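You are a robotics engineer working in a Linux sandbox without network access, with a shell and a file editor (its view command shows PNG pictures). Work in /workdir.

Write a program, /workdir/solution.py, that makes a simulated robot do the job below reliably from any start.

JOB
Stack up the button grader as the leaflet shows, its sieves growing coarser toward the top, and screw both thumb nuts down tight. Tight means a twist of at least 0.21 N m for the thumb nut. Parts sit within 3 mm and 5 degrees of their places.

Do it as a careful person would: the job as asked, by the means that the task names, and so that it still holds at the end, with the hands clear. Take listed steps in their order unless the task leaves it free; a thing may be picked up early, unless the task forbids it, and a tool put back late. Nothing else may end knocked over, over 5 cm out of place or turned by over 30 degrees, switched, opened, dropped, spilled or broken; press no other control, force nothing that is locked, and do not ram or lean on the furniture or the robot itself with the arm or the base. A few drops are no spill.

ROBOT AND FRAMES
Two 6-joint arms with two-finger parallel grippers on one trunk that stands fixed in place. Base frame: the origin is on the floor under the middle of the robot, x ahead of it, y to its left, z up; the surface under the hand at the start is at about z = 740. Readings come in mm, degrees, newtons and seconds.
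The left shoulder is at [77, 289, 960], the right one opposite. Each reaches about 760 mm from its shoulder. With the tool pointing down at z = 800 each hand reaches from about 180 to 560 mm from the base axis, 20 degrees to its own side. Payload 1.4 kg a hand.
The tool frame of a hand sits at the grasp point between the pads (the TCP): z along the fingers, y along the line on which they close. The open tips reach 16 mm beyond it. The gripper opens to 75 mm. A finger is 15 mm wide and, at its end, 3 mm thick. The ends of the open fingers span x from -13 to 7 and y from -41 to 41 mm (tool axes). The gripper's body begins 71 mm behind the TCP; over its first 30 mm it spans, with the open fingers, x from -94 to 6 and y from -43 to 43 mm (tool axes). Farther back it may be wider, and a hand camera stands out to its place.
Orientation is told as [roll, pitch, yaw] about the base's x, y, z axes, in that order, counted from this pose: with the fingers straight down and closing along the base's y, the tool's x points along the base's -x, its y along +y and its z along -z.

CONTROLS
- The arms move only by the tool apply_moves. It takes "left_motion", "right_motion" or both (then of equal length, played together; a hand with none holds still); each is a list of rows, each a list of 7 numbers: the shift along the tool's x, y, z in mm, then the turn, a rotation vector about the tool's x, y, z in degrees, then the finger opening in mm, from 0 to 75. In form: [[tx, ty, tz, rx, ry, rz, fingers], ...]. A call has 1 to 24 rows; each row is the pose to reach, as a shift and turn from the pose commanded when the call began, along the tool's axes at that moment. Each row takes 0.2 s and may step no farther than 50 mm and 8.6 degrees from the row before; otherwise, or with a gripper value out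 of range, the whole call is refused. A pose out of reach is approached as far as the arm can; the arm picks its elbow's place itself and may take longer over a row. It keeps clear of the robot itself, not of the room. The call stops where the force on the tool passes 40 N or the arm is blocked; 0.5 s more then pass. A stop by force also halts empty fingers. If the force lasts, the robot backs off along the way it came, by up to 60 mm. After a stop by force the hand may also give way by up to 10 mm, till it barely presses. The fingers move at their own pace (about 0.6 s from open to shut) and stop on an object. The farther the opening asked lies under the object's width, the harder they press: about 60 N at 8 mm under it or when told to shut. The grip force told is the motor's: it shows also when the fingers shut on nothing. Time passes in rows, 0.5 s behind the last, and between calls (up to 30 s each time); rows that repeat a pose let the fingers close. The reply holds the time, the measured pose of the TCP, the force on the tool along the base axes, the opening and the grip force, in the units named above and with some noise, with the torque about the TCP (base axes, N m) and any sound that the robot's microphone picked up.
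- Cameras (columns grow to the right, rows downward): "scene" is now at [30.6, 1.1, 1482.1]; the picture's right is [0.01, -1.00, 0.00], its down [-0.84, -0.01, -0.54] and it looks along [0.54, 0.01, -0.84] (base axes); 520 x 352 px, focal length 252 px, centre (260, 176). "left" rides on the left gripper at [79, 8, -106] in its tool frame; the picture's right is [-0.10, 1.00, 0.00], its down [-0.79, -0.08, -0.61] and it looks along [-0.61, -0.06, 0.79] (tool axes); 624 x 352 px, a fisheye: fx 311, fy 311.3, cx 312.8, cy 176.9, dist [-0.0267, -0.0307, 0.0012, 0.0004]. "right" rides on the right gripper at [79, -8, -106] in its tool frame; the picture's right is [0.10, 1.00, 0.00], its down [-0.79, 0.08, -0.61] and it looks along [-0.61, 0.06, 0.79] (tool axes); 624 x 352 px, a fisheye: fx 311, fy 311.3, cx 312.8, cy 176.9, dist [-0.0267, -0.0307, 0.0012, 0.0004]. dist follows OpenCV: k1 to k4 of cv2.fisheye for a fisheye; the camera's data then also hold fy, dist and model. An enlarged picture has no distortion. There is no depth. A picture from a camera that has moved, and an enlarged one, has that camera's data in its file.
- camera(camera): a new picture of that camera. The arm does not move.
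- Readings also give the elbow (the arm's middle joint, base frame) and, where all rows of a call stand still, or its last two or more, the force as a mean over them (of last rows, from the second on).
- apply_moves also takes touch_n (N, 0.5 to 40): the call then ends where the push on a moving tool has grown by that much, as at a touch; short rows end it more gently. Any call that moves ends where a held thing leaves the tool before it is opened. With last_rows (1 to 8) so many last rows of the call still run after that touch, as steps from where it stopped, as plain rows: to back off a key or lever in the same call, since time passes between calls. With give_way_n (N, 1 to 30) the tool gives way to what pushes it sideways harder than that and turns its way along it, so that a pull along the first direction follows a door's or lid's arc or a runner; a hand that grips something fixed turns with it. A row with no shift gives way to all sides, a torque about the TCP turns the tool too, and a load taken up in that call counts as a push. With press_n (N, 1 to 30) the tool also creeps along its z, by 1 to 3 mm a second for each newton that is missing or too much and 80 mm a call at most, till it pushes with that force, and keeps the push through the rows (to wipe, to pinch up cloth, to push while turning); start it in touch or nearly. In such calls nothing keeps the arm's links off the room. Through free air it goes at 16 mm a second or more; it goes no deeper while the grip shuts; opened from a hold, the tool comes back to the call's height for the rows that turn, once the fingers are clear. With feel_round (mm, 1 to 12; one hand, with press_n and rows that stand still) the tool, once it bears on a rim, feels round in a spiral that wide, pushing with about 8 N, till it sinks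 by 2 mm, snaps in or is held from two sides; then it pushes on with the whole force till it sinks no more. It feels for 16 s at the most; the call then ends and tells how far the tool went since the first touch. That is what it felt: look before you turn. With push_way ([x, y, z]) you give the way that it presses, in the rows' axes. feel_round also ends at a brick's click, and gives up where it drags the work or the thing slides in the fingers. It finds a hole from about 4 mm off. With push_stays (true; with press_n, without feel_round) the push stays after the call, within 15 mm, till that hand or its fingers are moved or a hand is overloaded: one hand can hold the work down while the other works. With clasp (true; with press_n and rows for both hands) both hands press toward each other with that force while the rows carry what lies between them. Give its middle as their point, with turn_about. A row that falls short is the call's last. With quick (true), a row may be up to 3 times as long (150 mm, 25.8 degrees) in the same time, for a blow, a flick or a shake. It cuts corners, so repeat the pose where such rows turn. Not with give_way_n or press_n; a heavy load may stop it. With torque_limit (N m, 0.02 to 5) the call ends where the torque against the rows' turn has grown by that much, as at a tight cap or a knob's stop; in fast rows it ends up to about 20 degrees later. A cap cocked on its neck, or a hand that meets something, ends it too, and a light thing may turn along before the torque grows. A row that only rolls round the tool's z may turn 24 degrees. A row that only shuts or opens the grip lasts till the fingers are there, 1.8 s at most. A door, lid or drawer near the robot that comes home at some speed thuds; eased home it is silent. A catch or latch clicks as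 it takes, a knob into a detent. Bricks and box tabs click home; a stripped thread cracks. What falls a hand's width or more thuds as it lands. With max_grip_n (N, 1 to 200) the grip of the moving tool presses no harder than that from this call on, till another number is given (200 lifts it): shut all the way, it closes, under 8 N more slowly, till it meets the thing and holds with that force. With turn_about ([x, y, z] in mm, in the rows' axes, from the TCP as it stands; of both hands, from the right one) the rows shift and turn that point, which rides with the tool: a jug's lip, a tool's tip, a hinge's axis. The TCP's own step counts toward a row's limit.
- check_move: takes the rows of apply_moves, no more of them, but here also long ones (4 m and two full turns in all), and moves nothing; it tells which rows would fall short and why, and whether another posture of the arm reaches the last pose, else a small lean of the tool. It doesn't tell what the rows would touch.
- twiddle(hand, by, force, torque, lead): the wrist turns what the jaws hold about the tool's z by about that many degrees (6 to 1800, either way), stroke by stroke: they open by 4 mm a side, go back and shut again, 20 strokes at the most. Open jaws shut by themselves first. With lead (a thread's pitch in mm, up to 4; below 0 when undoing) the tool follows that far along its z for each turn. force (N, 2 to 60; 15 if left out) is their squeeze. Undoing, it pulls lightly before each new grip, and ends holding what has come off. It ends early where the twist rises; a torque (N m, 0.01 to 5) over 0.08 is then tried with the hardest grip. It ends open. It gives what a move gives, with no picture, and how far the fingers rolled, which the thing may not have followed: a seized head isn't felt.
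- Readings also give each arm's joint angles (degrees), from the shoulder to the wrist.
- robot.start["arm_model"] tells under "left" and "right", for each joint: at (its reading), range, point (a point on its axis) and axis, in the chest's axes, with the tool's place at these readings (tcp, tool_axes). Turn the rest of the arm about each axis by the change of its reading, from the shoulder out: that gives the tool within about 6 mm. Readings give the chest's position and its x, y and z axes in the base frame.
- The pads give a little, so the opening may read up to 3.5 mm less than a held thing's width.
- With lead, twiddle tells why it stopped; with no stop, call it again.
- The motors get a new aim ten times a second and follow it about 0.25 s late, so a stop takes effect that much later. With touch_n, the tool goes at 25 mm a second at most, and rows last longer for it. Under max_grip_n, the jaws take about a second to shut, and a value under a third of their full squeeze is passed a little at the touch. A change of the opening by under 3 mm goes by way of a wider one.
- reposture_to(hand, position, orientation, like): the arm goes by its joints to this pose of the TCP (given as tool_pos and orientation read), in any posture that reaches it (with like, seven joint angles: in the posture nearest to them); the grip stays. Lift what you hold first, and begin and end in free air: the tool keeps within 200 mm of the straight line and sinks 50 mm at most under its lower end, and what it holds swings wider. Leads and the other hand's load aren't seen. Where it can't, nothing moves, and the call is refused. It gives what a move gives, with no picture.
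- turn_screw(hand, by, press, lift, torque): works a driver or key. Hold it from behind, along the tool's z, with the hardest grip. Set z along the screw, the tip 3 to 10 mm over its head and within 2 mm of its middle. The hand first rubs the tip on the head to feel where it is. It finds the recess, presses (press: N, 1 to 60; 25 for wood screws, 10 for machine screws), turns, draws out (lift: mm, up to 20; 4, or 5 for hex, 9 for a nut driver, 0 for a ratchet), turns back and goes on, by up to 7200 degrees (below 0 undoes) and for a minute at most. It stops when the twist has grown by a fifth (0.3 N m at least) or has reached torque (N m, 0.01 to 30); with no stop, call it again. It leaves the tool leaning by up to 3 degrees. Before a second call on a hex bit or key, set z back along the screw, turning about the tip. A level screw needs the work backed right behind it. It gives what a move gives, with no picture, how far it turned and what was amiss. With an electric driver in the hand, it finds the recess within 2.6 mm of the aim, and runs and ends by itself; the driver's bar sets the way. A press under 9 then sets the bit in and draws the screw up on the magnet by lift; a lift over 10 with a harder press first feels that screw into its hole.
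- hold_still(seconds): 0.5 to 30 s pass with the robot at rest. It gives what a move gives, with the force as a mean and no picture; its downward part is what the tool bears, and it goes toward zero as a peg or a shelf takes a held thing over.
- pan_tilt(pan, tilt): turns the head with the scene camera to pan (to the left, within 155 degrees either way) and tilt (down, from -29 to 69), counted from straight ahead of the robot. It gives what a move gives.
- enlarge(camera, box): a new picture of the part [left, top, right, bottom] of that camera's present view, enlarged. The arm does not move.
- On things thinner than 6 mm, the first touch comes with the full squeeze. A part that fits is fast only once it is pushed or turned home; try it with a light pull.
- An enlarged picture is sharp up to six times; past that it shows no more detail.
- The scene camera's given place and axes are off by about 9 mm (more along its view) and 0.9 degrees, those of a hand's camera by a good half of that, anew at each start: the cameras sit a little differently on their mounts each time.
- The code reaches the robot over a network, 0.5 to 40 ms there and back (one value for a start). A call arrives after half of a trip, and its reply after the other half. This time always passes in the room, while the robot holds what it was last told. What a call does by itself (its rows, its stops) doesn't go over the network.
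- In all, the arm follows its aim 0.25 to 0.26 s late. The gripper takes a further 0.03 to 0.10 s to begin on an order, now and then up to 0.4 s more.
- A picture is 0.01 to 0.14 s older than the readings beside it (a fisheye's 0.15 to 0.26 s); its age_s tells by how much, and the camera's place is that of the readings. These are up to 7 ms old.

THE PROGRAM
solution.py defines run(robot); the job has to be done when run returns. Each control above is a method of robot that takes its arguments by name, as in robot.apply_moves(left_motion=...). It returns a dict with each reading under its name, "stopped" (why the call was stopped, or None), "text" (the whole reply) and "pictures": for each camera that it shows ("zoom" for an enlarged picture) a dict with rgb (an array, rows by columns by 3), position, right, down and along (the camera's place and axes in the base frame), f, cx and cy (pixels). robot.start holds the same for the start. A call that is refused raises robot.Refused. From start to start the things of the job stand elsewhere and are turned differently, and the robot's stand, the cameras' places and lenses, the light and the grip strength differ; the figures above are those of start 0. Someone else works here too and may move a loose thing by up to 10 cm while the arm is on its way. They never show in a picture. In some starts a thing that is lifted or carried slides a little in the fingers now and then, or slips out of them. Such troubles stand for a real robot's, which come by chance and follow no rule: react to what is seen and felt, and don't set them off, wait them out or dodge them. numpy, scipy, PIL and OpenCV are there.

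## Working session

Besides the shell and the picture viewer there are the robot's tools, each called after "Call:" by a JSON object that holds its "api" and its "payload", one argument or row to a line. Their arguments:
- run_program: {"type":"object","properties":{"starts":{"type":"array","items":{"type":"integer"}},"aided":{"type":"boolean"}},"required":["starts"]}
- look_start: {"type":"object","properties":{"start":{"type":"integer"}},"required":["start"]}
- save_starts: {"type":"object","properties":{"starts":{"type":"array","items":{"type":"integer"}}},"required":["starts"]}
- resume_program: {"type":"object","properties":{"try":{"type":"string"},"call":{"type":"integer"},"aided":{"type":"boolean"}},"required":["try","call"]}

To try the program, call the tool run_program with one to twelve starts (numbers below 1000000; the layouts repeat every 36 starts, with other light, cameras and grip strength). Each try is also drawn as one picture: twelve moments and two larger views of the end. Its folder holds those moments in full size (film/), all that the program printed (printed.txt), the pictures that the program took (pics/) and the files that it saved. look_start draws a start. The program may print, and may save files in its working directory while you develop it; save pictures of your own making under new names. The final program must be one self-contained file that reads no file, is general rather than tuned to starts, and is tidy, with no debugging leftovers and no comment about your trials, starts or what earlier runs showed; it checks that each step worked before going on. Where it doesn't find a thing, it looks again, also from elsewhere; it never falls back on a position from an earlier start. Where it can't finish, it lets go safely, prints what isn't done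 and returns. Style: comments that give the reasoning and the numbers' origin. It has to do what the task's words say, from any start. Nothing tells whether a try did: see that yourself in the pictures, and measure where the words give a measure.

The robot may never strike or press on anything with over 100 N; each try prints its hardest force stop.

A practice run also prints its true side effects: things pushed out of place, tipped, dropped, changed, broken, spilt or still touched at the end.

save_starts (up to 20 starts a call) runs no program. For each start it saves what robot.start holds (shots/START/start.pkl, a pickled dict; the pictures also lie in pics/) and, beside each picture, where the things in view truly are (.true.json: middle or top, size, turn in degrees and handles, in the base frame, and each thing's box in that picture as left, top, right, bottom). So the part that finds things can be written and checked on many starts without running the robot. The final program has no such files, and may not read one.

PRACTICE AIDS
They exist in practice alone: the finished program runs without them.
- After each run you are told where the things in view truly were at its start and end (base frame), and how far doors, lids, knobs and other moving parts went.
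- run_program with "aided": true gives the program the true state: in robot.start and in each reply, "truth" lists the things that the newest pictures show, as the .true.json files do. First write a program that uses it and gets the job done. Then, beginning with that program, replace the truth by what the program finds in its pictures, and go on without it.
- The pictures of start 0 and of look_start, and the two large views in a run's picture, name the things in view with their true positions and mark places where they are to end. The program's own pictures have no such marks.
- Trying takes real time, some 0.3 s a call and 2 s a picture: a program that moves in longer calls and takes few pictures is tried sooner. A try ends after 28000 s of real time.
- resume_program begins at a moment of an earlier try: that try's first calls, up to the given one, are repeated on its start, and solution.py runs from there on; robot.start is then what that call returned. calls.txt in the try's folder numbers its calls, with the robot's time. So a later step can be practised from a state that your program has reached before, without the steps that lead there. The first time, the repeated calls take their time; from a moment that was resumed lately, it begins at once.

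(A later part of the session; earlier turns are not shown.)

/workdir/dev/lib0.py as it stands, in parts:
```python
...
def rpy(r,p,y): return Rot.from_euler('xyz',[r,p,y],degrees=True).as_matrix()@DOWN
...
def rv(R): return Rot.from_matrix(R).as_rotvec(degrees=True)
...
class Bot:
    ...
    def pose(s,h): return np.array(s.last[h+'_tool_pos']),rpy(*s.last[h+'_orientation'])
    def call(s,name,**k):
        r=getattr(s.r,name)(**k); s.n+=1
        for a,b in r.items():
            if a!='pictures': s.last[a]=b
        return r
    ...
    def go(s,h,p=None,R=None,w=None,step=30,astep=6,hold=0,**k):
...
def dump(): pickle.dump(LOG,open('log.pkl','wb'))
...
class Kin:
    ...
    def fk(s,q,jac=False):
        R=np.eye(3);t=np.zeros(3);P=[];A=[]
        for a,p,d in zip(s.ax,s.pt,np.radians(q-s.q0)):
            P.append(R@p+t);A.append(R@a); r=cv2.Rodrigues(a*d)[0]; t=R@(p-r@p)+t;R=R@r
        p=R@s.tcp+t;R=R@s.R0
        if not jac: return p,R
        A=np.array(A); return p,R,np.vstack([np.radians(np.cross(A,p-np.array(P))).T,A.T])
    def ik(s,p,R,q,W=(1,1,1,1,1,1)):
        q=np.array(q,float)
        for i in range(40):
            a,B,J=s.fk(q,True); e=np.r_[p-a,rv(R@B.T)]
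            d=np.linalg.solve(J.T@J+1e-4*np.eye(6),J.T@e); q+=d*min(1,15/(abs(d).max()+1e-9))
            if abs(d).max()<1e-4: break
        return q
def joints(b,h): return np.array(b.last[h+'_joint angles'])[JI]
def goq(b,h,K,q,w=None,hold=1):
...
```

```bash
cd /workdir; cat > dev/e7.py <<'E'
def run(robot):
    b=Bot(robot); D=[]
    try:
        pickle.dump(robot.start['arm_model'],open('model.pkl','wb'))
        rng=np.random.default_rng(2)
        for h,s in (('right',-1),('left',1)):
            b.call('reposture_to',hand=h,position=[230,s*470,990],orientation=[0,0,s*40]);b.cmd[h]=(np.array([230,s*470,990.]),rpy(0,0,s*40))
        for h,s in (('right',-1),('left',1)):
            K=Kin(robot.start['arm_model'][h]);n=0
            def rec(tag,q):
                D.append((h,tag,q.copy(),K.ik(*b.pose(h),joints(b,h)),np.r_[b.last[h+'_wrist_force'],b.last[h+'_moment']],b.last['t']))
            while n<10:
                p=np.array([rng.uniform(330,520),s*rng.uniform(0,220),rng.uniform(950,990)])
                R=rpy(0,rng.uniform(-45,-10),-s*rng.uniform(-10,60))
                q=K.ik(p,R,np.array([20,30,90,50,90,0.]))
                if np.linalg.norm(K.fk(q)[0]-p)>.1 or (q<K.rng[:,0]+6).any() or (q>K.rng[:,1]-6).any() or q[2]<40 or q[1]<-5: continue
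                n+=1;goq(b,h,K,q,hold=0);rec('fast',q)
                goq(b,h,K,q,hold=2);rec('wait',q)
                d=rng.choice([-1,1],6)
                if n<=3:
                    for k in list(range(1,11))+list(range(9,-5,-1)):
                        goq(b,h,K,q+d*k*.22,hold=0);rec('creep',q+d*k*.22)
                else:
                    for k in (3,3.2,0,-.2):
                        goq(b,h,K,q+d*k,hold=0);rec('step',q+d*k)
            goq(b,h,K,K.ik(np.array([230,s*470,990.]),rpy(0,0,s*40),np.array([-30,10,90,70,90,0.])))
    finally: pickle.dump(D,open('D.pkl','wb'))
E
cat dev/lib0.py dev/e7.py > solution.py
```

```text
(no output)
```

Call:
{"api": "run_program", "payload": {
  "starts": [1],
  "aided": true
}}

```text
start 1: the program ran to its end; ended at 231 s after 244 calls; force stops 0; side effects: none; picture: runs/009_start1/film.png
truly, at the start (base frame, mm): grader base middle [532.0, -98.0, 828.0], turned 140.0 degrees; catch pan middle [346.0, -291.0, 755.0], turned -175.0 degrees; pink sieve middle [635.0, 102.0, 755.0], turned -90.0 degrees; teal sieve middle [477.0, -308.0, 755.0], turned -90.0 degrees; orange sieve middle [316.0, 118.0, 755.0], turned -157.0 degrees; purple sieve middle [633.0, -293.0, 755.0], turned -50.0 degrees; grader lid middle [469.0, 133.0, 757.0], turned -65.0 degrees; clamp bar middle [386.0, -82.0, 746.0], turned -96.0 degrees; collar middle [470.0, 28.0, 745.0], turned 91.0 degrees; collar middle [253.0, -186.0, 745.0], turned 146.0 degrees; thumb nut middle [320.0, -50.0, 750.0], turned -73.0 degrees; thumb nut middle [316.0, -116.0, 750.0], turned -121.0 degrees; teal box left front ear middle [354.0, -421.0, 741.0], turned to -0.0 degrees (shut 90.0, open 0.0); teal box left side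 middle [443.0, -421.0, 741.0], turned to 0.0 degrees (shut 90.0, open 0.0); teal box left back ear middle [529.0, -421.0, 741.0], turned to 0.0 degrees (shut 90.0, open 0.0); blue t-shirt middle [399.0, 360.0, 762.0], its own corners (two of the hem, then the upper outer ends) [[373.0, 376.0, 741.0], [416.0, 328.0, 776.0], [413.0, 280.0, 773.0], [363.0, 461.0, 746.0]], the middle of its top edge [502.0, 298.0, 744.0], 25% lying open
truly, at the end (base frame, mm): grader base middle [532.0, -98.0, 828.0], turned 140.0 degrees; catch pan middle [346.0, -291.0, 755.0], turned -175.0 degrees; pink sieve middle [635.0, 102.0, 755.0], turned -90.0 degrees; teal sieve middle [477.0, -308.0, 755.0], turned -90.0 degrees; orange sieve middle [316.0, 118.0, 755.0], turned -157.0 degrees; purple sieve middle [633.0, -293.0, 755.0], turned -50.0 degrees; grader lid middle [469.0, 133.0, 757.0], turned -65.0 degrees; clamp bar middle [386.0, -82.0, 746.0], turned -96.0 degrees; collar middle [470.0, 28.0, 745.0], turned 91.0 degrees; collar middle [253.0, -186.0, 745.0], turned 146.0 degrees; thumb nut middle [320.0, -50.0, 750.0], turned -73.0 degrees; thumb nut middle [316.0, -116.0, 750.0], turned -121.0 degrees; teal box inner wall middle [305.0, -550.0, 741.0], turned to -0.0 degrees (shut 90.0, open 0.0); teal box wall top middle [331.0, -550.0, 741.0], turned to -0.0 degrees (shut 90.0, open 0.0); teal box left front ear middle [354.0, -421.0, 741.0], turned to -0.0 degrees (shut 90.0, open 0.0); teal box front wall middle [356.0, -550.0, 741.0], turned to -0.0 degrees (shut 90.0, open 0.0)
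truly, parts that move: teal box left front ear turns from 90 (shut) to 0 (open) degrees: -0 at the start, -0 to -0 on the way, -0 at the end; teal box left side turns from 90 (shut) to 0 (open) degrees: 0 at the start, 0 to 0 on the way, 0 at the end; teal box left back ear turns from 90 (shut) to 0 (open) degrees: 0 at the start, 0 to 0 on the way, 0 at the end; teal box inner wall turns from 90 (shut) to 0 (open) degrees: -0 at the start, -0 to -0 on the way, -0 at the end; teal box wall top turns from 90 (shut) to 0 (open) degrees: -0 at the start, -0 to -0 on the way, -0 at the end; teal box front wall turns from 90 (shut) to 0 (open) degrees: -0 at the start, -0 to -0 on the way, -0 at the end; teal box left lid wing turns from 90 (shut) to 0 (open) degrees: 0 at the start, 0 to 0 on the way, 0 at the end
```

```bash
cd /workdir; python3 - <<'E'
import pickle,numpy as np,glob
np.set_printoptions(precision=2,suppress=True,linewidth=200,floatmode='fixed',sign=' ')
D=pickle.load(open(sorted(glob.glob('runs/*/D.pkl'))[-1],'rb'))
for i in list(range(1,56))+list(range(78,120)):
    h,tag,c,q,w,t=D[i];print(h[0],tag[:4],'dq',np.clip(q-D[i-1][3],-9,9),'lead',c-q,*(['q',q.round()] if tag=='fast' else []))
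E
```

```text
r wait dq [ 0.11 -0.05  0.03  0.02 -0.06 -0.07] lead [ 0.22 -0.31  0.17 -0.50  0.65  0.20]
r cree dq [ 0.28  0.06  0.12 -0.26  0.39 -0.02] lead [ 0.16 -0.16  0.28 -0.47  0.48 -0.00]
r cree dq [ 0.24 -0.07  0.12 -0.12  0.37 -0.05] lead [ 0.14  0.13  0.38 -0.56  0.33 -0.17]
r cree dq [ 0.00 -0.01  0.22 -0.42 -0.05 -0.31] lead [ 0.36  0.36  0.38 -0.36  0.60 -0.08]
r cree dq [ 0.36  0.13  0.25 -0.26  0.33  0.05] lead [ 0.22  0.45  0.34 -0.32  0.49 -0.36]
r cree dq [ 0.02  0.21  0.06 -0.08 -0.03 -0.35] lead [ 0.42  0.46  0.51 -0.46  0.74 -0.22]
r cree dq [ 0.11  0.01  0.11 -0.12  0.07 -0.14] lead [ 0.53  0.67  0.62 -0.56  0.89 -0.30]
r cree dq [ 0.62  0.09  0.46 -0.22  0.73 -0.27] lead [ 0.14  0.80  0.38 -0.56  0.37 -0.24]
r cree dq [-0.08  0.11  0.40 -0.62 -0.15 -0.06] lead [ 0.43  0.91  0.19 -0.16  0.74 -0.40]
r cree dq [ 0.27  0.48  0.06  0.06  0.20 -0.30] lead [ 0.38  0.66  0.35 -0.44  0.76 -0.32]
r cree dq [ 0.36  0.43 -0.00 -0.13  0.54 -0.40] lead [ 0.24  0.45  0.58 -0.54  0.44 -0.14]
r cree dq [-0.03 -0.00 -0.02  0.03 -0.05  0.05] lead [ 0.05  0.23  0.38 -0.34  0.27  0.03]
r cree dq [-0.13 -0.06  0.08 -0.12 -0.09  0.13] lead [-0.04  0.07  0.08 -0.01  0.14  0.12]
r cree dq [-0.24 -0.03  0.03 -0.01 -0.12 -0.03] lead [-0.03 -0.12 -0.17  0.22  0.05  0.37]
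r cree dq [ 0.01 -0.02 -0.03  0.05  0.07  0.08] lead [-0.25 -0.32 -0.35  0.38 -0.24  0.50]
r cree dq [-0.43  0.06 -0.04 -0.01 -0.19  0.13] lead [-0.04 -0.60 -0.53  0.62 -0.27  0.60]
r cree dq [-0.01 -0.01 -0.19  0.40  0.01  0.15] lead [-0.25 -0.81 -0.56  0.43 -0.51  0.67]
r cree dq [-0.35 -0.04 -0.36  0.51 -0.18  0.27] lead [-0.12 -0.99 -0.42  0.14 -0.55  0.61]
r cree dq [-0.18 -0.34 -0.08  0.01 -0.41  0.54] lead [-0.17 -0.87 -0.57  0.35 -0.35  0.30]
r cree dq [-0.00 -0.31 -0.05  0.08  0.18  0.29] lead [-0.39 -0.79 -0.74  0.50 -0.75  0.23]
r cree dq [-0.28  0.04 -0.48  0.43 -0.29  0.24] lead [-0.32 -1.05 -0.48  0.29 -0.67  0.21]
r cree dq [-0.24 -0.39 -0.20  0.26 -0.31  0.18] lead [-0.31 -0.88 -0.50  0.25 -0.59  0.25]
r cree dq [-0.23 -0.17 -0.26  0.22 -0.11  0.42] lead [-0.29 -0.93 -0.46  0.25 -0.69  0.05]
r cree dq [-0.23 -0.10 -0.21  0.20 -0.21 -0.03] lead [-0.29 -1.05 -0.47  0.27 -0.70  0.30]
r cree dq [-0.30 -0.13 -0.45  0.44 -0.49  0.22] lead [-0.21 -1.15 -0.23  0.05 -0.43  0.30]
r fast dq [-8.66  9.00 -9.00  9.00 -4.38 -9.00] lead [-0.18  0.37  0.88 -0.48 -0.62 -0.21] q [ 28.00  43.00  44.00  81.00  89.00 -10.00]
r wait dq [-0.07  0.09 -1.09  0.09 -0.07 -0.04] lead [-0.11  0.28  1.97 -0.57 -0.55 -0.18]
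r cree dq [ 0.00  0.00  0.76 -0.14 -0.07  0.08] lead [-0.33  0.06  0.99 -0.65 -0.69 -0.48]
r cree dq [-0.35 -0.16  0.56 -0.57 -0.23 -0.44] lead [-0.20 -0.01  0.21 -0.30 -0.69 -0.26]
r cree dq [-0.11 -0.09  0.39 -0.75 -0.33 -0.18] lead [-0.31 -0.14 -0.40  0.23 -0.58 -0.30]
r cree dq [-0.21  0.42 -0.97  0.55 -0.03 -0.11] lead [-0.32 -0.77  0.35 -0.55 -0.77 -0.41]
r cree dq [-0.35 -0.04 -0.58 -0.09 -0.52 -0.31] lead [-0.18 -0.95  0.71 -0.67 -0.47 -0.31]
r cree dq [-0.23 -0.07  0.31 -0.61 -0.18 -0.41] lead [-0.17 -1.10  0.18 -0.28 -0.51 -0.13]
r cree dq [-0.08 -0.09 -0.22 -0.18 -0.12 -0.06] lead [-0.31 -1.24  0.18 -0.32 -0.62 -0.29]
r cree dq [-0.22 -0.00 -0.69  0.12 -0.20 -0.28] lead [-0.30 -1.45  0.66 -0.66 -0.64 -0.23]
r cree dq [-0.26 -0.91  0.79 -0.95 -0.23  0.00] lead [-0.26 -0.76 -0.35  0.07 -0.63 -0.45]
r cree dq [-0.20  0.23 -0.53  0.25 -0.23 -0.38] lead [-0.28 -1.21 -0.04 -0.40 -0.62 -0.29]
r cree dq [ 0.05 -0.11  0.22 -0.24  0.09  0.06] lead [-0.12 -0.88 -0.04  0.06 -0.49 -0.13]
r cree dq [ 0.09 -0.03  0.10  0.12  0.07  0.08] lead [ 0.01 -0.64  0.09  0.16 -0.34  0.02]
r cree dq [ 0.13  0.16 -0.14  0.30 -0.06 -0.08] lead [ 0.10 -0.58  0.45  0.07 -0.06  0.32]
r cree dq [ 0.19 -0.09  0.11  0.57  0.15  0.05] lead [ 0.13 -0.27  0.56 -0.27  0.01  0.49]
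r cree dq [ 0.23 -0.01  0.25  0.16  0.04  0.59] lead [ 0.11 -0.04  0.54 -0.21  0.19  0.11]
r cree dq [ 0.21 -0.06  0.44 -0.13  0.26 -0.00] lead [ 0.12  0.24  0.32  0.13  0.15  0.33]
r cree dq [ 0.05  0.04  0.75  0.15 -0.12  0.39] lead [ 0.30  0.42 -0.21  0.21  0.49  0.17]
r cree dq [ 0.27 -0.04  0.10  0.11  0.15  0.06] lead [ 0.24  0.68 -0.09  0.31  0.56  0.32]
r cree dq [ 0.13  0.50 -0.34  0.72  0.16  0.38] lead [ 0.33  0.39  0.47 -0.19  0.62  0.16]
r cree dq [ 0.34  0.03  0.27  0.04  0.38  0.03] lead [ 0.21  0.58  0.42 -0.01  0.46  0.35]
r cree dq [ 0.19  0.67 -0.15  0.69  0.03  0.05] lead [ 0.24  0.14  0.79 -0.48  0.65  0.53]
r cree dq [ 0.01 -0.11  0.29 -0.17 -0.04  0.31] lead [ 0.44  0.47  0.72 -0.09  0.91  0.44]
r cree dq [ 0.32  0.75  0.20  0.50  0.41  0.27] lead [ 0.35 -0.06  0.74 -0.37  0.72  0.39]
r cree dq [ 0.23 -0.27  0.90 -0.35  0.12  0.42] lead [ 0.33  0.42  0.06  0.20  0.82  0.19]
r fast dq [-9.00 -9.00  9.00 -9.00 -9.00 -9.00] lead [-0.20 -0.50  0.45  0.05 -0.57 -0.66] q [ 10.00   8.00  98.00  48.00  67.00 -39.00]
r wait dq [-0.05  0.04  0.01  0.04 -0.10 -0.07] lead [-0.15 -0.54  0.44  0.01 -0.47 -0.58]
r cree dq [-0.14 -0.03  0.17  0.24  0.05 -0.43] lead [-0.23 -0.74  0.49 -0.00 -0.30 -0.37]
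r cree dq [-0.34 -0.13  0.24 -0.08 -0.03 -0.38] lead [-0.11 -0.83  0.47  0.29 -0.05 -0.21]
r fast dq [ 9.00  5.87 -9.00  8.64  9.00  9.00] lead [ 0.28  1.07 -1.51  1.16  0.58  0.64] q [41.00 14.00 88.00 56.00 86.00 -9.00]
r wait dq [ 0.02  0.03 -0.04  0.01  0.01  0.02] lead [ 0.26  1.04 -1.47  1.15  0.57  0.62]
r step dq [ 2.77  3.29 -3.26 -1.75  2.70  2.92] lead [ 0.48  0.75 -1.22 -0.10  0.87  0.70]
r step dq [ 0.13  0.39 -0.58  0.09  0.04  0.12] lead [ 0.55  0.56 -0.84 -0.39  1.03  0.78]
r step dq [-2.42 -1.57  2.31  2.22 -1.54 -2.28] lead [-0.23 -1.07  0.05  0.59 -0.63 -0.14]
r step dq [-0.23 -0.28 -0.08  0.30 -0.29  0.06] lead [-0.20 -0.99  0.34  0.49 -0.54 -0.41]
r fast dq [-9.00  8.40 -9.00  7.97 -0.64 -8.54] lead [ 0.03  0.89 -0.98  0.61 -0.59 -0.06] q [ 16.00  24.00  77.00  65.00  87.00 -16.00]
r wait dq [-0.02  0.02 -0.07  0.05 -0.00 -0.02] lead [ 0.05  0.87 -0.91  0.55 -0.58 -0.05]
r step dq [-2.88  3.88 -4.50 -1.25 -2.81  2.55] lead [-0.07 -0.01  0.59 -1.20 -0.77  0.40]
r step dq [-0.12  0.09 -0.12 -0.19 -0.37 -0.00] lead [-0.15  0.10  0.52 -1.21 -0.60  0.61]
r step dq [ 2.45 -1.88  2.66  1.70  1.87 -2.43] lead [ 0.60 -1.22  1.06  0.29  0.73 -0.17]
r step dq [ 0.40 -0.18  0.28  0.52  0.39 -0.04] lead [ 0.39 -1.24  0.98 -0.03  0.54 -0.33]
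r fast dq [ 9.00 -9.00  9.00 -9.00  9.00  9.00] lead [ 0.14 -0.95  0.87 -0.55  0.38  0.27] q [  37.00    4.00  110.00   33.00  117.00   36.00]
r wait dq [-0.01  0.04 -0.05  0.12 -0.03 -0.03] lead [ 0.14 -0.99  0.92 -0.66  0.42  0.30]
r step dq [ 2.92  1.95  2.66 -2.51 -1.79  3.06] lead [ 0.22  0.05  1.26 -1.15 -0.80  0.25]
r step dq [ 0.19 -0.02  0.58 -0.66 -0.42  0.11] lead [ 0.23  0.27  0.88 -0.69 -0.57  0.34]
r step dq [-2.39 -1.87 -1.79  1.95  2.22 -2.26] lead [-0.57 -1.06 -0.53  0.56  0.41 -0.60]
r step dq [-0.37 -0.02 -0.40  0.44  0.02 -0.20] lead [-0.40 -1.23 -0.33  0.32  0.59 -0.61]
r fast dq [-9.00  9.00 -9.00  9.00 -9.00 -9.00] lead [-0.21  0.64 -0.27  0.09 -0.42 -0.35] q [ 26.00  36.00  55.00  65.00  83.00 -16.00]
r wait dq [-0.01  0.04 -0.12  0.08 -0.00 -0.01] lead [-0.21  0.60 -0.15  0.02 -0.42 -0.35]
r step dq [ 2.39 -0.76 -3.39 -1.92  1.79 -3.10] lead [ 0.40 -1.63  0.23 -1.06  0.79 -0.25]
r step dq [ 0.26 -0.32 -0.41 -0.38  0.33 -0.18] lead [ 0.34 -1.51  0.44 -0.88  0.66 -0.26]
r step dq [-2.69  1.18  2.53  2.28 -2.01  2.68] lead [-0.17  0.50  1.11  0.04 -0.53  0.25]
r step dq [-0.08  0.20  1.18  0.29  0.06  0.16] lead [-0.29  0.50  0.13 -0.05 -0.79  0.29]
r fast dq [ 9.00 -9.00  9.00 -9.00  9.00  9.00] lead [ 0.23 -1.17  1.06 -0.39  0.66  0.38] q [  35.00    7.00  100.00   50.00   93.00    9.00]
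r wait dq [ 0.02 -0.03  0.08 -0.05  0.01  0.02] lead [ 0.21 -1.14  0.98 -0.34  0.66  0.36]
r step dq [-2.57  1.49  3.15  2.19 -1.86  3.11] lead [-0.21  0.37  0.84  0.47 -0.48  0.25]
r step dq [ 0.04  0.19  0.57  0.18  0.11  0.09] lead [-0.45  0.38  0.47  0.49 -0.79  0.37]
r step dq [ 2.56 -1.80 -2.30 -2.03  1.85 -2.42] lead [ 0.19 -1.02 -0.43 -0.68  0.56 -0.41]
r step dq [ 0.21 -0.48  0.11 -0.39  0.30 -0.13] lead [ 0.18 -0.74 -0.74 -0.49  0.45 -0.48]
r fast dq [-9.00  4.27 -5.63 -9.00 -9.00 -9.00] lead [-0.46  0.78 -1.30 -0.17 -1.04 -0.69] q [ 24.00  11.00  96.00  38.00  82.00 -11.00]
r wait dq [-0.02  0.07 -0.14  0.10 -0.17 -0.11] lead [-0.43  0.71 -1.16 -0.26 -0.87 -0.59]
r step dq [ 2.28  2.71 -2.70 -3.19  1.50 -3.07] lead [ 0.28  1.00 -1.46 -0.08  0.63 -0.52]
r step dq [ 0.23  0.70 -1.15  0.07  0.18 -0.22] lead [ 0.26  0.50 -0.51 -0.34  0.65 -0.50]
r step dq [-2.84 -1.52  2.09  2.18 -2.20  2.27] lead [-0.11 -1.18  0.61  0.68 -0.35  0.43]
r step dq [-0.04 -0.45  0.39  0.07 -0.04  0.20] lead [-0.26 -0.92  0.41  0.81 -0.50  0.43]
r fast dq [-4.26  9.00 -7.47  2.00  9.00  9.00] lead [-0.20  0.49 -0.31 -0.07  0.77  0.53] q [  20.00   22.00   87.00   39.00  105.00   24.00]
r wait dq [-0.01 -0.08  0.08 -0.10  0.03 -0.04] lead [-0.19  0.56 -0.39  0.03  0.74  0.57]
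r step dq [ 2.52  2.99  1.90 -2.24  2.98 -1.94] lead [ 0.29  0.57  0.71 -0.73  0.76 -0.50]
r step dq [ 0.26  0.06  0.67 -0.59  0.44 -0.32] lead [ 0.23  0.71  0.24 -0.34  0.52 -0.38]
r step dq [-2.65 -1.80 -1.88  2.29 -2.09  2.57] lead [-0.32 -0.68 -1.08  0.56 -0.59  0.25]
r step dq [-0.21 -0.19 -0.17  0.02 -0.24 -0.01] lead [-0.31 -0.70 -1.11  0.74 -0.55  0.46]
```

```bash
cd /workdir; python3 - <<'E'
import pickle,numpy as np,glob,sys
sys.path.insert(0,'dev')
from lib0 import *
np.set_printoptions(precision=2,suppress=True,linewidth=200,floatmode='fixed',sign=' ')
D=pickle.load(open('runs/009_start1/D.pkl','rb'));K=Kin(pickle.load(open('runs/009_start1/model.pkl','rb'))['right'])
for i in list(range(1,40)):
    h,tag,c,q,w,t=D[i];p,R=K.fk(q);P,S=K.fk(c);p0,R0=K.fk(D[i-1][3]);P0,S0=K.fk(D[i-1][2]);print(tag[:4],'cmd step',P-P0,rv(S@S0.T),'true step',p-p0,rv(R@R0.T),'err',p-P,rv(R@S.T),round(t,1))
E
head -30 runs/009_start1/calls.txt | cut -c1-250
```

```text
wait cmd step [ 0.00  0.00  0.00] [ 0.00  0.00  0.00] true step [-0.70  0.60  0.10] [-0.00 -0.00  0.20] err [-0.91 -0.43 -2.07] [-0.11  0.74  0.36] 8.3
cree cmd step [-0.48  0.54 -2.38] [-0.39 -0.00  0.24] true step [-0.10  0.90 -0.60] [-0.20 -0.25  0.04] err [-0.53 -0.07 -0.29] [ 0.08  0.50  0.15] 9.1
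cree cmd step [-0.49  0.53 -2.38] [-0.39 -0.00  0.24] true step [-0.40  0.40 -0.00] [-0.20 -0.25  0.04] err [-0.44 -0.19  2.09] [ 0.27  0.25 -0.05] 9.8
cree cmd step [-0.50  0.51 -2.37] [-0.39 -0.00  0.24] true step [ 0.50  0.30 -0.50] [-0.02 -0.25  0.27] err [ 0.57 -0.41  3.97] [ 0.64  0.01 -0.02] 10.6
cree cmd step [-0.52  0.50 -2.37] [-0.39 -0.00  0.24] true step [-1.00  1.20 -1.90] [-0.24 -0.04  0.10] err [ 0.08  0.29  4.43] [ 0.78 -0.02 -0.16] 11.3
cree cmd step [-0.53  0.49 -2.36] [-0.39 -0.01  0.24] true step [ 0.10 -0.00 -1.60] [-0.30  0.04  0.30] err [ 0.72 -0.20  5.20] [ 0.88  0.03 -0.11] 12.1
cree cmd step [-0.55  0.48 -2.36] [-0.39 -0.01  0.24] true step [-0.30  0.30 -0.50] [-0.12 -0.08  0.17] err [ 0.96 -0.38  7.05] [ 1.14 -0.05 -0.18] 12.8
cree cmd step [-0.56  0.47 -2.35] [-0.39 -0.01  0.25] true step [-2.10  0.80 -3.00] [-0.79 -0.18  0.34] err [-0.58 -0.05  6.41] [ 0.74 -0.22 -0.08] 13.6
cree cmd step [-0.57  0.45 -2.35] [-0.39 -0.01  0.25] true step [ 0.50  0.20 -2.00] [ 0.12 -0.04  0.07] err [ 0.49 -0.30  6.75] [ 1.25 -0.25 -0.26] 14.3
cree cmd step [-0.59  0.44 -2.34] [-0.39 -0.01  0.25] true step [-1.00  0.60 -3.60] [-0.66  0.27  0.37] err [ 0.08 -0.14  5.49] [ 0.99  0.03 -0.13] 15.1
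cree cmd step [-0.60  0.43 -2.34] [-0.39 -0.01  0.25] true step [ 0.00  0.80 -2.40] [-0.73 -0.17  0.32] err [ 0.68  0.23  5.43] [ 0.65 -0.12 -0.06] 15.8
cree cmd step [ 0.60 -0.43  2.34] [ 0.39  0.01 -0.25] true step [ 0.00  0.00  0.10] [ 0.06  0.05 -0.04] err [ 0.08  0.66  3.19] [ 0.32 -0.08  0.15] 16.6
cree cmd step [ 0.59 -0.44  2.34] [ 0.39  0.01 -0.25] true step [ 0.40 -0.40  0.10] [ 0.18  0.01 -0.17] err [-0.11  0.70  0.95] [ 0.11 -0.08  0.23] 17.3
cree cmd step [ 0.57 -0.45  2.35] [ 0.39  0.01 -0.25] true step [ 0.70 -1.10 -0.00] [ 0.06  0.05 -0.14] err [ 0.02  0.05 -1.39] [-0.22 -0.05  0.34] 18.1
cree cmd step [ 0.56 -0.47  2.35] [ 0.39  0.01 -0.25] true step [ 0.00 -0.10  0.20] [-0.00  0.00 -0.10] err [-0.54  0.42 -3.55] [-0.61 -0.05  0.48] 18.8
cree cmd step [ 0.55 -0.48  2.36] [ 0.39  0.01 -0.24] true step [ 1.60 -1.70 -0.10] [ 0.19  0.13 -0.41] err [ 0.52 -0.80 -6.00] [-0.82  0.07  0.32] 19.6
cree cmd step [ 0.53 -0.49  2.36] [ 0.39  0.01 -0.24] true step [-0.50 -0.40  0.40] [-0.05  0.21 -0.14] err [-0.52 -0.71 -7.97] [-1.26  0.28  0.43] 20.4
cree cmd step [ 0.52 -0.50  2.37] [ 0.39  0.00 -0.24] true step [ 0.80 -1.50  1.50] [ 0.19  0.26 -0.44] err [-0.23 -1.71 -8.83] [-1.45  0.54  0.23] 21.1
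cree cmd step [ 0.50 -0.51  2.37] [ 0.39  0.00 -0.24] true step [-0.00  0.50  2.60] [ 0.79  0.06 -0.32] err [-0.74 -0.69 -8.61] [-1.04  0.59  0.16] 21.9
cree cmd step [ 0.49 -0.53  2.38] [ 0.39  0.00 -0.24] true step [ 0.10 -0.30  2.20] [ 0.23 -0.21 -0.34] err [-1.13 -0.47 -8.79] [-1.20  0.39  0.07] 22.6
cree cmd step [ 0.48 -0.54  2.38] [ 0.39  0.00 -0.24] true step [ 1.00 -0.40  1.90] [ 0.32  0.21 -0.27] err [-0.61 -0.33 -9.27] [-1.27  0.60  0.03] 23.4
cree cmd step [ 0.46 -0.55  2.39] [ 0.39  0.00 -0.24] true step [ 0.20 -0.60  3.20] [ 0.48 -0.05 -0.17] err [-0.87 -0.38 -8.46] [-1.17  0.55  0.10] 24.1
cree cmd step [ 0.45 -0.56  2.39] [ 0.39  0.00 -0.24] true step [ 0.80 -0.60  2.30] [ 0.43  0.03 -0.47] err [-0.52 -0.43 -8.55] [-1.13  0.58 -0.13] 24.9
cree cmd step [ 0.43 -0.57  2.40] [ 0.39  0.00 -0.23] true step [ 0.70 -0.70  1.60] [ 0.18 -0.01 -0.07] err [-0.25 -0.56 -9.34] [-1.34  0.58  0.04] 25.6
cree cmd step [ 0.42 -0.58  2.40] [ 0.39 -0.00 -0.23] true step [ 0.50 -0.20  2.80] [ 0.50  0.18 -0.14] err [-0.17 -0.18 -8.95] [-1.22  0.77  0.14] 26.5
fast cmd step [ 75.70 -25.09 -16.82] [-18.86  25.22   6.93] true step [ 76.40 -24.90  -1.30] [-17.79  23.60   6.32] err [ 0.53  0.01  6.57] [-0.14 -0.94 -0.15] 28.2
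wait cmd step [ 0.00  0.00  0.00] [ 0.00  0.00  0.00] true step [ 2.70  1.00  4.00] [ 0.47 -0.77 -0.02] err [  3.23   1.01  10.57] [ 0.34 -1.71 -0.18] 29.4
cree cmd step [ 1.97 -0.38  2.61] [ 0.46 -0.51  0.04] true step [-1.60 -0.50 -3.30] [-0.21  0.59 -0.06] err [-0.34  0.89  4.67] [-0.34 -0.61 -0.28] 30.1
cree cmd step [ 1.96 -0.40  2.63] [ 0.46 -0.52  0.04] true step [ 1.80 -1.80 -1.20] [ 0.20 -0.10  0.12] err [-0.50 -0.51  0.83] [-0.60 -0.19 -0.20] 31.0
cree cmd step [ 1.95 -0.42  2.66] [ 0.45 -0.52  0.04] true step [ 1.80  0.90 -0.90] [ 0.46 -0.28  0.14] err [-0.64  0.81 -2.73] [-0.59  0.06 -0.11] 31.8
cree cmd step [ 1.93 -0.44  2.69] [ 0.45 -0.52  0.04] true step [ 1.40 -1.20  1.00] [ 0.00 -0.00 -0.10] err [-1.18  0.04 -4.42] [-1.04  0.58 -0.25] 32.6
cree cmd step [ 1.92 -0.46  2.72] [ 0.45 -0.53  0.05] true step [ 2.60 -0.40  2.90] [ 0.72 -0.45  0.07] err [-0.49  0.10 -4.23] [-0.76  0.65 -0.23] 33.4
cree cmd step [ 1.90 -0.48  2.74] [ 0.44 -0.53  0.05] true step [ 2.30 -0.70 -0.70] [ 0.25 -0.32  0.20] err [-0.10 -0.12 -7.68] [-0.96  0.87 -0.08] 34.2
cree cmd step [ 1.89 -0.50  2.77] [ 0.44 -0.53  0.05] true step [ 1.40  0.30  1.70] [ 0.31 -0.39  0.00] err [-0.59  0.67 -8.75] [-1.08  1.01 -0.13] 34.9
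cree cmd step [ 1.87 -0.52  2.80] [ 0.43 -0.54  0.05] true step [ 2.00 -0.60  3.10] [ 0.37 -0.47  0.10] err [-0.46  0.59 -8.44] [-1.15  1.07 -0.09] 35.8
cree cmd step [ 1.86 -0.54  2.82] [ 0.43 -0.54  0.05] true step [ 1.80 -0.70  3.80] [ 0.68 -0.87 -0.20] err [-0.52  0.43 -7.46] [-0.89  0.75 -0.34] 36.5
cree cmd step [ 1.84 -0.56  2.85] [ 0.42 -0.55  0.05] true step [ 1.10 -0.80  0.60] [ 0.14 -0.02  0.23] err [-1.26  0.18 -9.71] [-1.18  1.28 -0.17] 37.3
cree cmd step [-1.84  0.56 -2.85] [-0.42  0.55 -0.05] true step [ 0.20  0.30 -0.10] [-0.01 -0.14 -0.03] err [ 0.78 -0.07 -6.96] [-0.77  0.59 -0.15] 38.0
cree cmd step [-1.86  0.54 -2.82] [-0.43  0.54 -0.05] true step [-1.00  0.20 -0.30] [-0.12  0.16 -0.00] err [ 1.64 -0.41 -4.44] [-0.47  0.21 -0.09] 38.8
1 1.4 s reposture_to
2 3.2 s reposture_to
3 7.2 s apply_moves
4 8.3 s apply_moves
5 9.1 s apply_moves
6 9.8 s apply_moves
7 10.6 s apply_moves
8 11.3 s apply_moves
9 12.1 s apply_moves
10 12.8 s apply_moves
11 13.6 s apply_moves
12 14.3 s apply_moves
13 15.1 s apply_moves
14 15.8 s apply_moves
15 16.6 s apply_moves
16 17.3 s apply_moves
17 18.1 s apply_moves
18 18.8 s apply_moves
19 19.6 s apply_moves
20 20.4 s apply_moves
21 21.1 s apply_moves
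22 21.9 s apply_moves
23 22.6 s apply_moves
24 23.4 s apply_moves
25 24.1 s apply_moves
26 24.9 s apply_moves
27 25.6 s apply_moves
28 26.5 s apply_moves
29 28.2 s apply_moves
30 29.4 s apply_moves
```

```bash
cd /workdir; cat > dev/e8.py <<'E'
def run(robot):
    b=Bot(robot); D=[]
    try:
        pickle.dump(robot.start['arm_model'],open('model.pkl','wb'))
        for h,s in (('right',-1),('left',1)):
            b.call('reposture_to',hand=h,position=[230,s*470,990],orientation=[0,0,s*40]);b.cmd[h]=(np.array([230,s*470,990.]),rpy(0,0,s*40))
        h='right';K=Kin(robot.start['arm_model'][h])
        def rec(tag): D.append((tag,b.cmd[h],b.pose(h),joints(b,h),b.last['t'],b.last['text']))
        p=np.array([400,-230,960.]);R=rpy(0,-35,20)
        goq(b,h,K,K.ik(p,R,np.array([20,30,90,50,90,0.])))
        u=np.array([0,0,-1.])
        b.go(h,b.cmd[h][0]+25*u,step=5);rec('pre')
        for i in range(8): b.call('apply_moves',right_motion=[[0,0,0,0,0,0,75]]);rec('zero')
        for i in range(14): b.go(h,b.cmd[h][0]+.5*u);rec('half')
        for i in range(14): b.go(h,b.cmd[h][0]+.5*u,hold=2);rec('hold')
        for i in range(14): b.go(h,b.cmd[h][0]+2*u,step=.4);rec('slow')
        for i in range(14): b.go(h,b.cmd[h][0]+2*u);rec('two')
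        for i in range(14): b.go(h,b.cmd[h][0]+.02*u);rec('tiny')
    finally: pickle.dump(D,open('D.pkl','wb'))
E
cat dev/lib0.py dev/e8.py > solution.py
```

```text
(no output)
```

Call:
{"api": "run_program", "payload": {
  "starts": [1],
  "aided": true
}}

```text
start 1: the program ran to its end; ended at 83 s after 82 calls; force stops 0; side effects: none; picture: runs/010_start1/film.png
truly, at the start (base frame, mm): grader base middle [532.0, -98.0, 828.0], turned 140.0 degrees; catch pan middle [346.0, -291.0, 755.0], turned -175.0 degrees; pink sieve middle [635.0, 102.0, 755.0], turned -90.0 degrees; teal sieve middle [477.0, -308.0, 755.0], turned -90.0 degrees; orange sieve middle [316.0, 118.0, 755.0], turned -157.0 degrees; purple sieve middle [633.0, -293.0, 755.0], turned -50.0 degrees; grader lid middle [469.0, 133.0, 757.0], turned -65.0 degrees; clamp bar middle [386.0, -82.0, 746.0], turned -96.0 degrees; collar middle [470.0, 28.0, 745.0], turned 91.0 degrees; collar middle [253.0, -186.0, 745.0], turned 146.0 degrees; thumb nut middle [320.0, -50.0, 750.0], turned -73.0 degrees; thumb nut middle [316.0, -116.0, 750.0], turned -121.0 degrees; teal box left front ear middle [354.0, -421.0, 741.0], turned to -0.0 degrees (shut 90.0, open 0.0); teal box left side middle [443.0, -421.0, 741.0], turned to 0.0 degrees (shut 90.0, open 0.0); teal box left back ear middle [529.0, -421.0, 741.0], turned to 0.0 degrees (shut 90.0, open 0.0); blue t-shirt middle [399.0, 360.0, 762.0], its own corners (two of the hem, then the upper outer ends) [[373.0, 376.0, 741.0], [416.0, 328.0, 776.0], [413.0, 280.0, 773.0], [363.0, 461.0, 746.0]], the middle of its top edge [502.0, 298.0, 744.0], 25% lying open
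truly, at the end (base frame, mm): grader base middle [532.0, -98.0, 828.0], turned 140.0 degrees; catch pan middle [346.0, -291.0, 755.0], turned -175.0 degrees; pink sieve middle [635.0, 102.0, 755.0], turned -90.0 degrees; teal sieve middle [477.0, -308.0, 755.0], turned -90.0 degrees; orange sieve middle [316.0, 118.0, 755.0], turned -157.0 degrees; purple sieve middle [633.0, -293.0, 755.0], turned -50.0 degrees; grader lid middle [469.0, 133.0, 757.0], turned -65.0 degrees; clamp bar middle [386.0, -82.0, 746.0], turned -96.0 degrees; collar middle [470.0, 28.0, 745.0], turned 91.0 degrees; collar middle [253.0, -186.0, 745.0], turned 146.0 degrees; thumb nut middle [320.0, -50.0, 750.0], turned -73.0 degrees; thumb nut middle [316.0, -116.0, 750.0], turned -121.0 degrees; teal box left side middle [443.0, -421.0, 741.0], turned to 0.0 degrees (shut 90.0, open 0.0); teal box left front ear middle [354.0, -421.0, 741.0], turned to -0.0 degrees (shut 90.0, open 0.0); teal box left back ear middle [529.0, -421.0, 741.0], turned to 0.0 degrees (shut 90.0, open 0.0); blue t-shirt middle [399.0, 360.0, 762.0], its own corners (two of the hem, then the upper outer ends) [[373.0, 376.0, 741.0], [416.0, 328.0, 776.0], [413.0, 280.0, 773.0], [363.0, 461.0, 746.0]], the middle of its top edge [502.0, 298.0, 744.0], 25% lying open
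truly, parts that move: teal box left front ear turns from 90 (shut) to 0 (open) degrees: -0 at the start, -0 to -0 on the way, -0 at the end; teal box left side turns from 90 (shut) to 0 (open) degrees: 0 at the start, 0 to 0 on the way, 0 at the end; teal box left back ear turns from 90 (shut) to 0 (open) degrees: 0 at the start, 0 to 0 on the way, 0 at the end; teal box inner wall turns from 90 (shut) to 0 (open) degrees: -0 at the start, -0 to -0 on the way, -0 at the end; teal box wall top turns from 90 (shut) to 0 (open) degrees: -0 at the start, -0 to -0 on the way, -0 at the end; teal box front wall turns from 90 (shut) to 0 (open) degrees: -0 at the start, -0 to -0 on the way, -0 at the end
```

```bash
cd /workdir; python3 - <<'E'
import pickle,numpy as np,glob,sys
sys.path.insert(0,'dev')
from lib0 import *
np.set_printoptions(precision=1,suppress=True,linewidth=200,floatmode='fixed',sign=' ')
f=sorted(glob.glob('runs/*/D.pkl'))[-1]
D=pickle.load(open(f,'rb'))
for a,b in zip(D,D[1:]):
    print(b[0],b[2][0]-b[1][0],rv(b[2][1]@b[1][1].T),b[3]-a[3])
print(D[-1][5])
E
```

```text
zero [ 1.6 -2.1  6.7] [-0.1 -0.5 -0.4] [ 0.0  0.0  0.0  0.1  0.0  0.0]
zero [ 1.6 -2.1  6.7] [-0.1 -0.5 -0.4] [ 0.1  0.0  0.0  0.0  0.0  0.0]
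zero [ 1.5 -2.1  6.6] [-0.1 -0.5 -0.4] [ 0.0  0.0  0.0 -0.1  0.0  0.0]
zero [ 1.5 -2.1  6.5] [-0.1 -0.5 -0.4] [ 0.0  0.0  0.0  0.0  0.0  0.0]
zero [ 1.4 -2.1  6.5] [-0.1 -0.5 -0.4] [ 0.0  0.0  0.0  0.0  0.0  0.0]
zero [ 1.4 -2.1  6.4] [-0.1 -0.4 -0.4] [ 0.0  0.0  0.0  0.0  0.0  0.0]
zero [ 1.3 -2.0  6.3] [-0.1 -0.4 -0.4] [ 0.0  0.0  0.0  0.0  0.0  0.0]
zero [ 1.3 -2.0  6.2] [-0.1 -0.4 -0.4] [ 0.0  0.0  0.0  0.0  0.0  0.0]
half [ 1.8 -1.9  6.2] [-0.1 -0.4 -0.4] [ 0.0  0.1  0.0 -0.1  0.0  0.0]
half [ 1.6 -1.7  5.2] [-0.1 -0.4 -0.4] [ 0.0  0.1  0.2 -0.3  0.0  0.1]
half [ 2.1 -1.5  5.2] [-0.1 -0.4 -0.4] [ 0.0  0.1  0.1 -0.2  0.0 -0.1]
half [ 1.4 -1.9  4.1] [-0.2 -0.3 -0.4] [ 0.0  0.0  0.3 -0.2 -0.1  0.0]
half [ 1.3 -1.9  4.6] [-0.2 -0.3 -0.4] [ 0.0  0.0  0.0  0.0  0.0  0.0]
half [ 1.3 -1.9  5.0] [-0.2 -0.3 -0.4] [ 0.0  0.0  0.0  0.0  0.0  0.0]
half [ 1.5 -2.1  5.4] [-0.1 -0.4 -0.4] [-0.1  0.1  0.0 -0.1  0.0  0.0]
half [ 0.9 -2.0  4.0] [-0.1 -0.2 -0.3] [ 0.1  0.0  0.4 -0.2  0.0  0.0]
half [ 0.8 -1.8  4.5] [-0.1 -0.2 -0.3] [ 0.0  0.0  0.0  0.0  0.0  0.0]
half [ 1.3 -1.7  4.9] [-0.1 -0.4 -0.4] [ 0.0  0.0  0.1 -0.2  0.1  0.0]
half [ 0.4 -2.0  4.2] [-0.1 -0.2 -0.3] [ 0.0  0.0  0.3 -0.3 -0.1  0.0]
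half [ 0.8 -1.7  4.7] [-0.1 -0.4 -0.4] [ 0.0  0.0  0.0 -0.1  0.1  0.0]
half [ 0.8 -1.6  5.2] [-0.1 -0.4 -0.4] [ 0.0  0.0  0.0  0.0 -0.1  0.0]
half [ 1.6 -1.9  5.2] [-0.1 -0.3 -0.3] [-0.1  0.1  0.0 -0.2  0.0  0.0]
hold [ 1.4 -1.4  4.9] [-0.1 -0.5 -0.3] [ 0.1  0.0  0.2 -0.2  0.0  0.0]
hold [ 1.4 -1.4  5.3] [-0.1 -0.4 -0.3] [ 0.0  0.0  0.0  0.0  0.0  0.0]
hold [ 1.3 -1.4  5.7] [-0.1 -0.4 -0.3] [ 0.1  0.1  0.0  0.0  0.0  0.0]
hold [ 1.2 -1.3  6.1] [-0.1 -0.4 -0.3] [ 0.0  0.0  0.0  0.0  0.0  0.0]
hold [ 1.2 -1.5  4.7] [-0.1 -0.2 -0.3] [ 0.0  0.1  0.3 -0.3  0.0  0.0]
hold [ 1.1 -1.5  5.1] [-0.1 -0.2 -0.3] [ 0.0  0.0  0.0  0.0  0.0  0.0]
hold [ 0.8 -1.5  4.2] [-0.1 -0.3 -0.2] [ 0.0  0.0  0.3 -0.4  0.0  0.0]
hold [ 0.7 -1.4  4.6] [-0.1 -0.2 -0.2] [ 0.0  0.0  0.0  0.0  0.0  0.0]
hold [ 0.8 -1.6  5.1] [-0.1 -0.3 -0.3] [-0.1  0.1  0.0 -0.1  0.0  0.0]
hold [ 1.0 -1.5  5.0] [-0.1 -0.4 -0.4] [ 0.0  0.0  0.2 -0.2  0.0  0.0]
hold [ 0.9 -1.5  5.4] [-0.1 -0.3 -0.3] [ 0.0  0.0  0.0  0.0  0.0  0.0]
hold [ 1.1 -1.6  5.0] [-0.1 -0.3 -0.3] [ 0.0  0.1  0.1 -0.2  0.0  0.0]
hold [ 1.1 -1.6  5.4] [-0.1 -0.3 -0.3] [ 0.0  0.0  0.0  0.0  0.0  0.0]
hold [ 1.0 -1.6  5.8] [-0.1 -0.3 -0.3] [ 0.0  0.0  0.0  0.0  0.0  0.0]
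slow [ 1.3 -1.2  5.7] [-0.1 -0.5 -0.3] [ 0.0  0.2  0.5 -0.7  0.0  0.0]
slow [ 0.9 -1.4  4.5] [-0.1 -0.2 -0.2] [ 0.1  0.2  0.3 -0.5  0.0  0.0]
slow [ 0.4 -1.3  5.2] [-0.1 -0.2 -0.2] [ 0.0  0.0  0.4 -0.3  0.0  0.0]
slow [ 0.9 -1.2  5.3] [-0.1 -0.2 -0.2] [ 0.0  0.2  0.3 -0.6  0.0  0.0]
slow [ 1.1 -0.8  5.9] [-0.1 -0.4 -0.3] [ 0.0  0.1  0.3 -0.4  0.0  0.0]
slow [ 0.6 -1.0  6.2] [-0.1 -0.3 -0.2] [ 0.0  0.0  0.4 -0.5  0.0  0.0]
slow [ 0.7 -1.3  6.5] [-0.1 -0.3 -0.2] [ 0.0  0.2  0.1 -0.2  0.0  0.0]
slow [ 1.2 -1.5  5.5] [-0.1 -0.3 -0.2] [-0.1  0.4  0.5 -0.9  0.0  0.0]
slow [ 1.0 -0.8  4.8] [-0.1 -0.4 -0.3] [ 0.1  0.2  0.4 -0.6  0.0  0.0]
slow [ 1.8 -1.1  6.2] [-0.0 -0.4 -0.2] [ 0.0  0.2  0.0 -0.3  0.0  0.0]
slow [ 1.0 -1.4  6.3] [-0.1 -0.3 -0.2] [ 0.0  0.0  0.5 -0.3  0.0  0.0]
slow [ 1.3 -0.9  6.4] [-0.1 -0.3 -0.2] [ 0.0  0.2  0.2 -0.5  0.0  0.0]
slow [ 1.7 -0.9  5.9] [-0.1 -0.3 -0.1] [ 0.0  0.3  0.3 -0.7  0.0  0.0]
slow [ 1.8 -0.8  6.6] [-0.1 -0.5 -0.2] [ 0.0  0.1  0.2 -0.4  0.0  0.0]
two [ 2.1 -0.5  6.4] [-0.1 -0.5 -0.2] [ 0.0  0.4  0.3 -0.5  0.0  0.0]
two [ 2.0 -0.6  6.5] [-0.1 -0.3 -0.1] [ 0.0  0.2  0.2 -0.4  0.0  0.0]
two [ 2.1 -0.7  6.6] [-0.0 -0.4 -0.2] [ 0.0  0.1  0.4 -0.6  0.0  0.0]
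two [ 2.6 -0.3  6.9] [-0.1 -0.4 -0.2] [ 0.1  0.4  0.1 -0.4  0.0  0.0]
two [ 2.6 -0.7  7.1] [-0.1 -0.5 -0.3] [-0.1  0.1  0.3 -0.5  0.0  0.0]
two [ 1.9 -1.0  6.1] [-0.1 -0.3 -0.2] [ 0.0  0.2  0.5 -0.6  0.0  0.0]
two [ 2.0 -0.6  6.2] [-0.1 -0.4 -0.2] [ 0.0  0.3  0.3 -0.6  0.0  0.0]
two [ 1.8 -0.8  5.9] [-0.1 -0.3 -0.1] [ 0.0  0.2  0.2 -0.4  0.0  0.0]
two [ 1.9 -0.9  6.5] [-0.1 -0.3 -0.2] [ 0.0  0.2  0.3 -0.5  0.0  0.0]
two [ 2.1 -0.6  6.5] [-0.1 -0.3 -0.1] [ 0.0  0.2  0.2 -0.5  0.0  0.0]
two [ 2.0 -0.8  6.9] [-0.1 -0.3 -0.2] [ 0.0  0.2  0.2 -0.4  0.0  0.0]
two [ 0.9 -0.9  6.5] [-0.1 -0.3 -0.1] [ 0.0  0.1  0.5 -0.5  0.0  0.0]
two [ 1.7 -1.1  5.7] [-0.1 -0.3 -0.2] [-0.1  0.5  0.3 -0.7 -0.1  0.0]
two [ 2.1 -0.7  7.0] [-0.1 -0.3 -0.1] [ 0.1  0.2  0.1 -0.4  0.1  0.0]
tiny [ 2.0 -0.7  7.0] [-0.1 -0.3 -0.1] [ 0.0  0.0  0.0  0.0  0.0  0.0]
tiny [ 1.9 -0.7  6.9] [-0.1 -0.3 -0.1] [ 0.0  0.0  0.0  0.0  0.0  0.0]
tiny [ 1.9 -0.7  6.9] [-0.1 -0.3 -0.1] [ 0.0  0.0  0.0  0.0  0.0  0.0]
tiny [ 1.8 -0.7  6.9] [-0.1 -0.3 -0.1] [ 0.0  0.0  0.0  0.0  0.0  0.0]
tiny [ 1.8 -0.7  6.8] [-0.1 -0.3 -0.1] [ 0.0  0.0  0.0  0.0  0.0  0.0]
tiny [ 1.7 -0.7  6.8] [-0.1 -0.3 -0.1] [ 0.0  0.0  0.0  0.0  0.0  0.0]
tiny [ 1.7 -0.7  6.7] [-0.1 -0.3 -0.1] [ 0.0  0.0  0.0  0.0  0.0  0.0]
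tiny [ 1.6 -0.7  6.7] [-0.1 -0.2 -0.1] [ 0.0  0.0  0.0  0.0  0.0  0.0]
tiny [ 1.6 -0.7  6.7] [-0.1 -0.2 -0.1] [ 0.0  0.0  0.0  0.0  0.0  0.0]
tiny [ 1.3 -0.6  6.7] [-0.1 -0.2 -0.1] [ 0.0  0.0  0.0  0.0  0.0  0.0]
tiny [ 1.3 -0.6  6.7] [-0.1 -0.2 -0.1] [ 0.0  0.0  0.1  0.0  0.0  0.0]
tiny [ 1.2 -0.6  6.6] [-0.1 -0.2 -0.1] [ 0.1  0.0  0.0  0.0  0.0  0.0]
tiny [ 1.2 -0.6  6.6] [-0.1 -0.2 -0.1] [ 0.0  0.0  0.0  0.0  0.0  0.0]
tiny [ 1.1 -0.6  6.6] [-0.1 -0.2 -0.1] [ 0.0  0.0  0.0  0.0  0.0  0.0]
t: 82.9
left_tool_pos: [231.6, 472.7, 988.6]
left_orientation: [0.6, -0.4, 40.1]
left_wrist_force: [0.9, 0.8, 0.3]
left_mean force: [1.32, 0.51, -0.15]
left_moment: [0.11, -0.03, 0.0]
left_width: 75.2
left_grip_force: 0.1
left_joint angles: [-44.1, 2.9, 0.0, 99.6, 77.0, 90.5, -4.0]
left_elbow: [80.5, 324.1, 1224.1]
right_tool_pos: [401.1, -230.6, 871.3]
right_orientation: [-0.2, -35.2, 20.0]
right_wrist_force: [-0.4, -0.6, 1.4]
right_mean force: [-0.2, -0.16, 1.44]
right_moment: [0.0, 0.04, 0.04]
right_width: 74.9
right_grip_force: 0.0
right_joint angles: [9.9, 2.4, 0.0, 132.6, 10.2, 84.4, -8.3]
right_elbow: [88.6, -294.0, 1223.0]
right joints allow a turn about the tool's z of: [130.0, -110.0]
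chest position: [0.1, 0.2, 959.8]
chest axes: [[1.0, 0.0, 0.0], [0.0, 1.0, 0.0], [0.0, 0.0, 1.0]]
head pan, tilt: [-10.4, 58.7]
```

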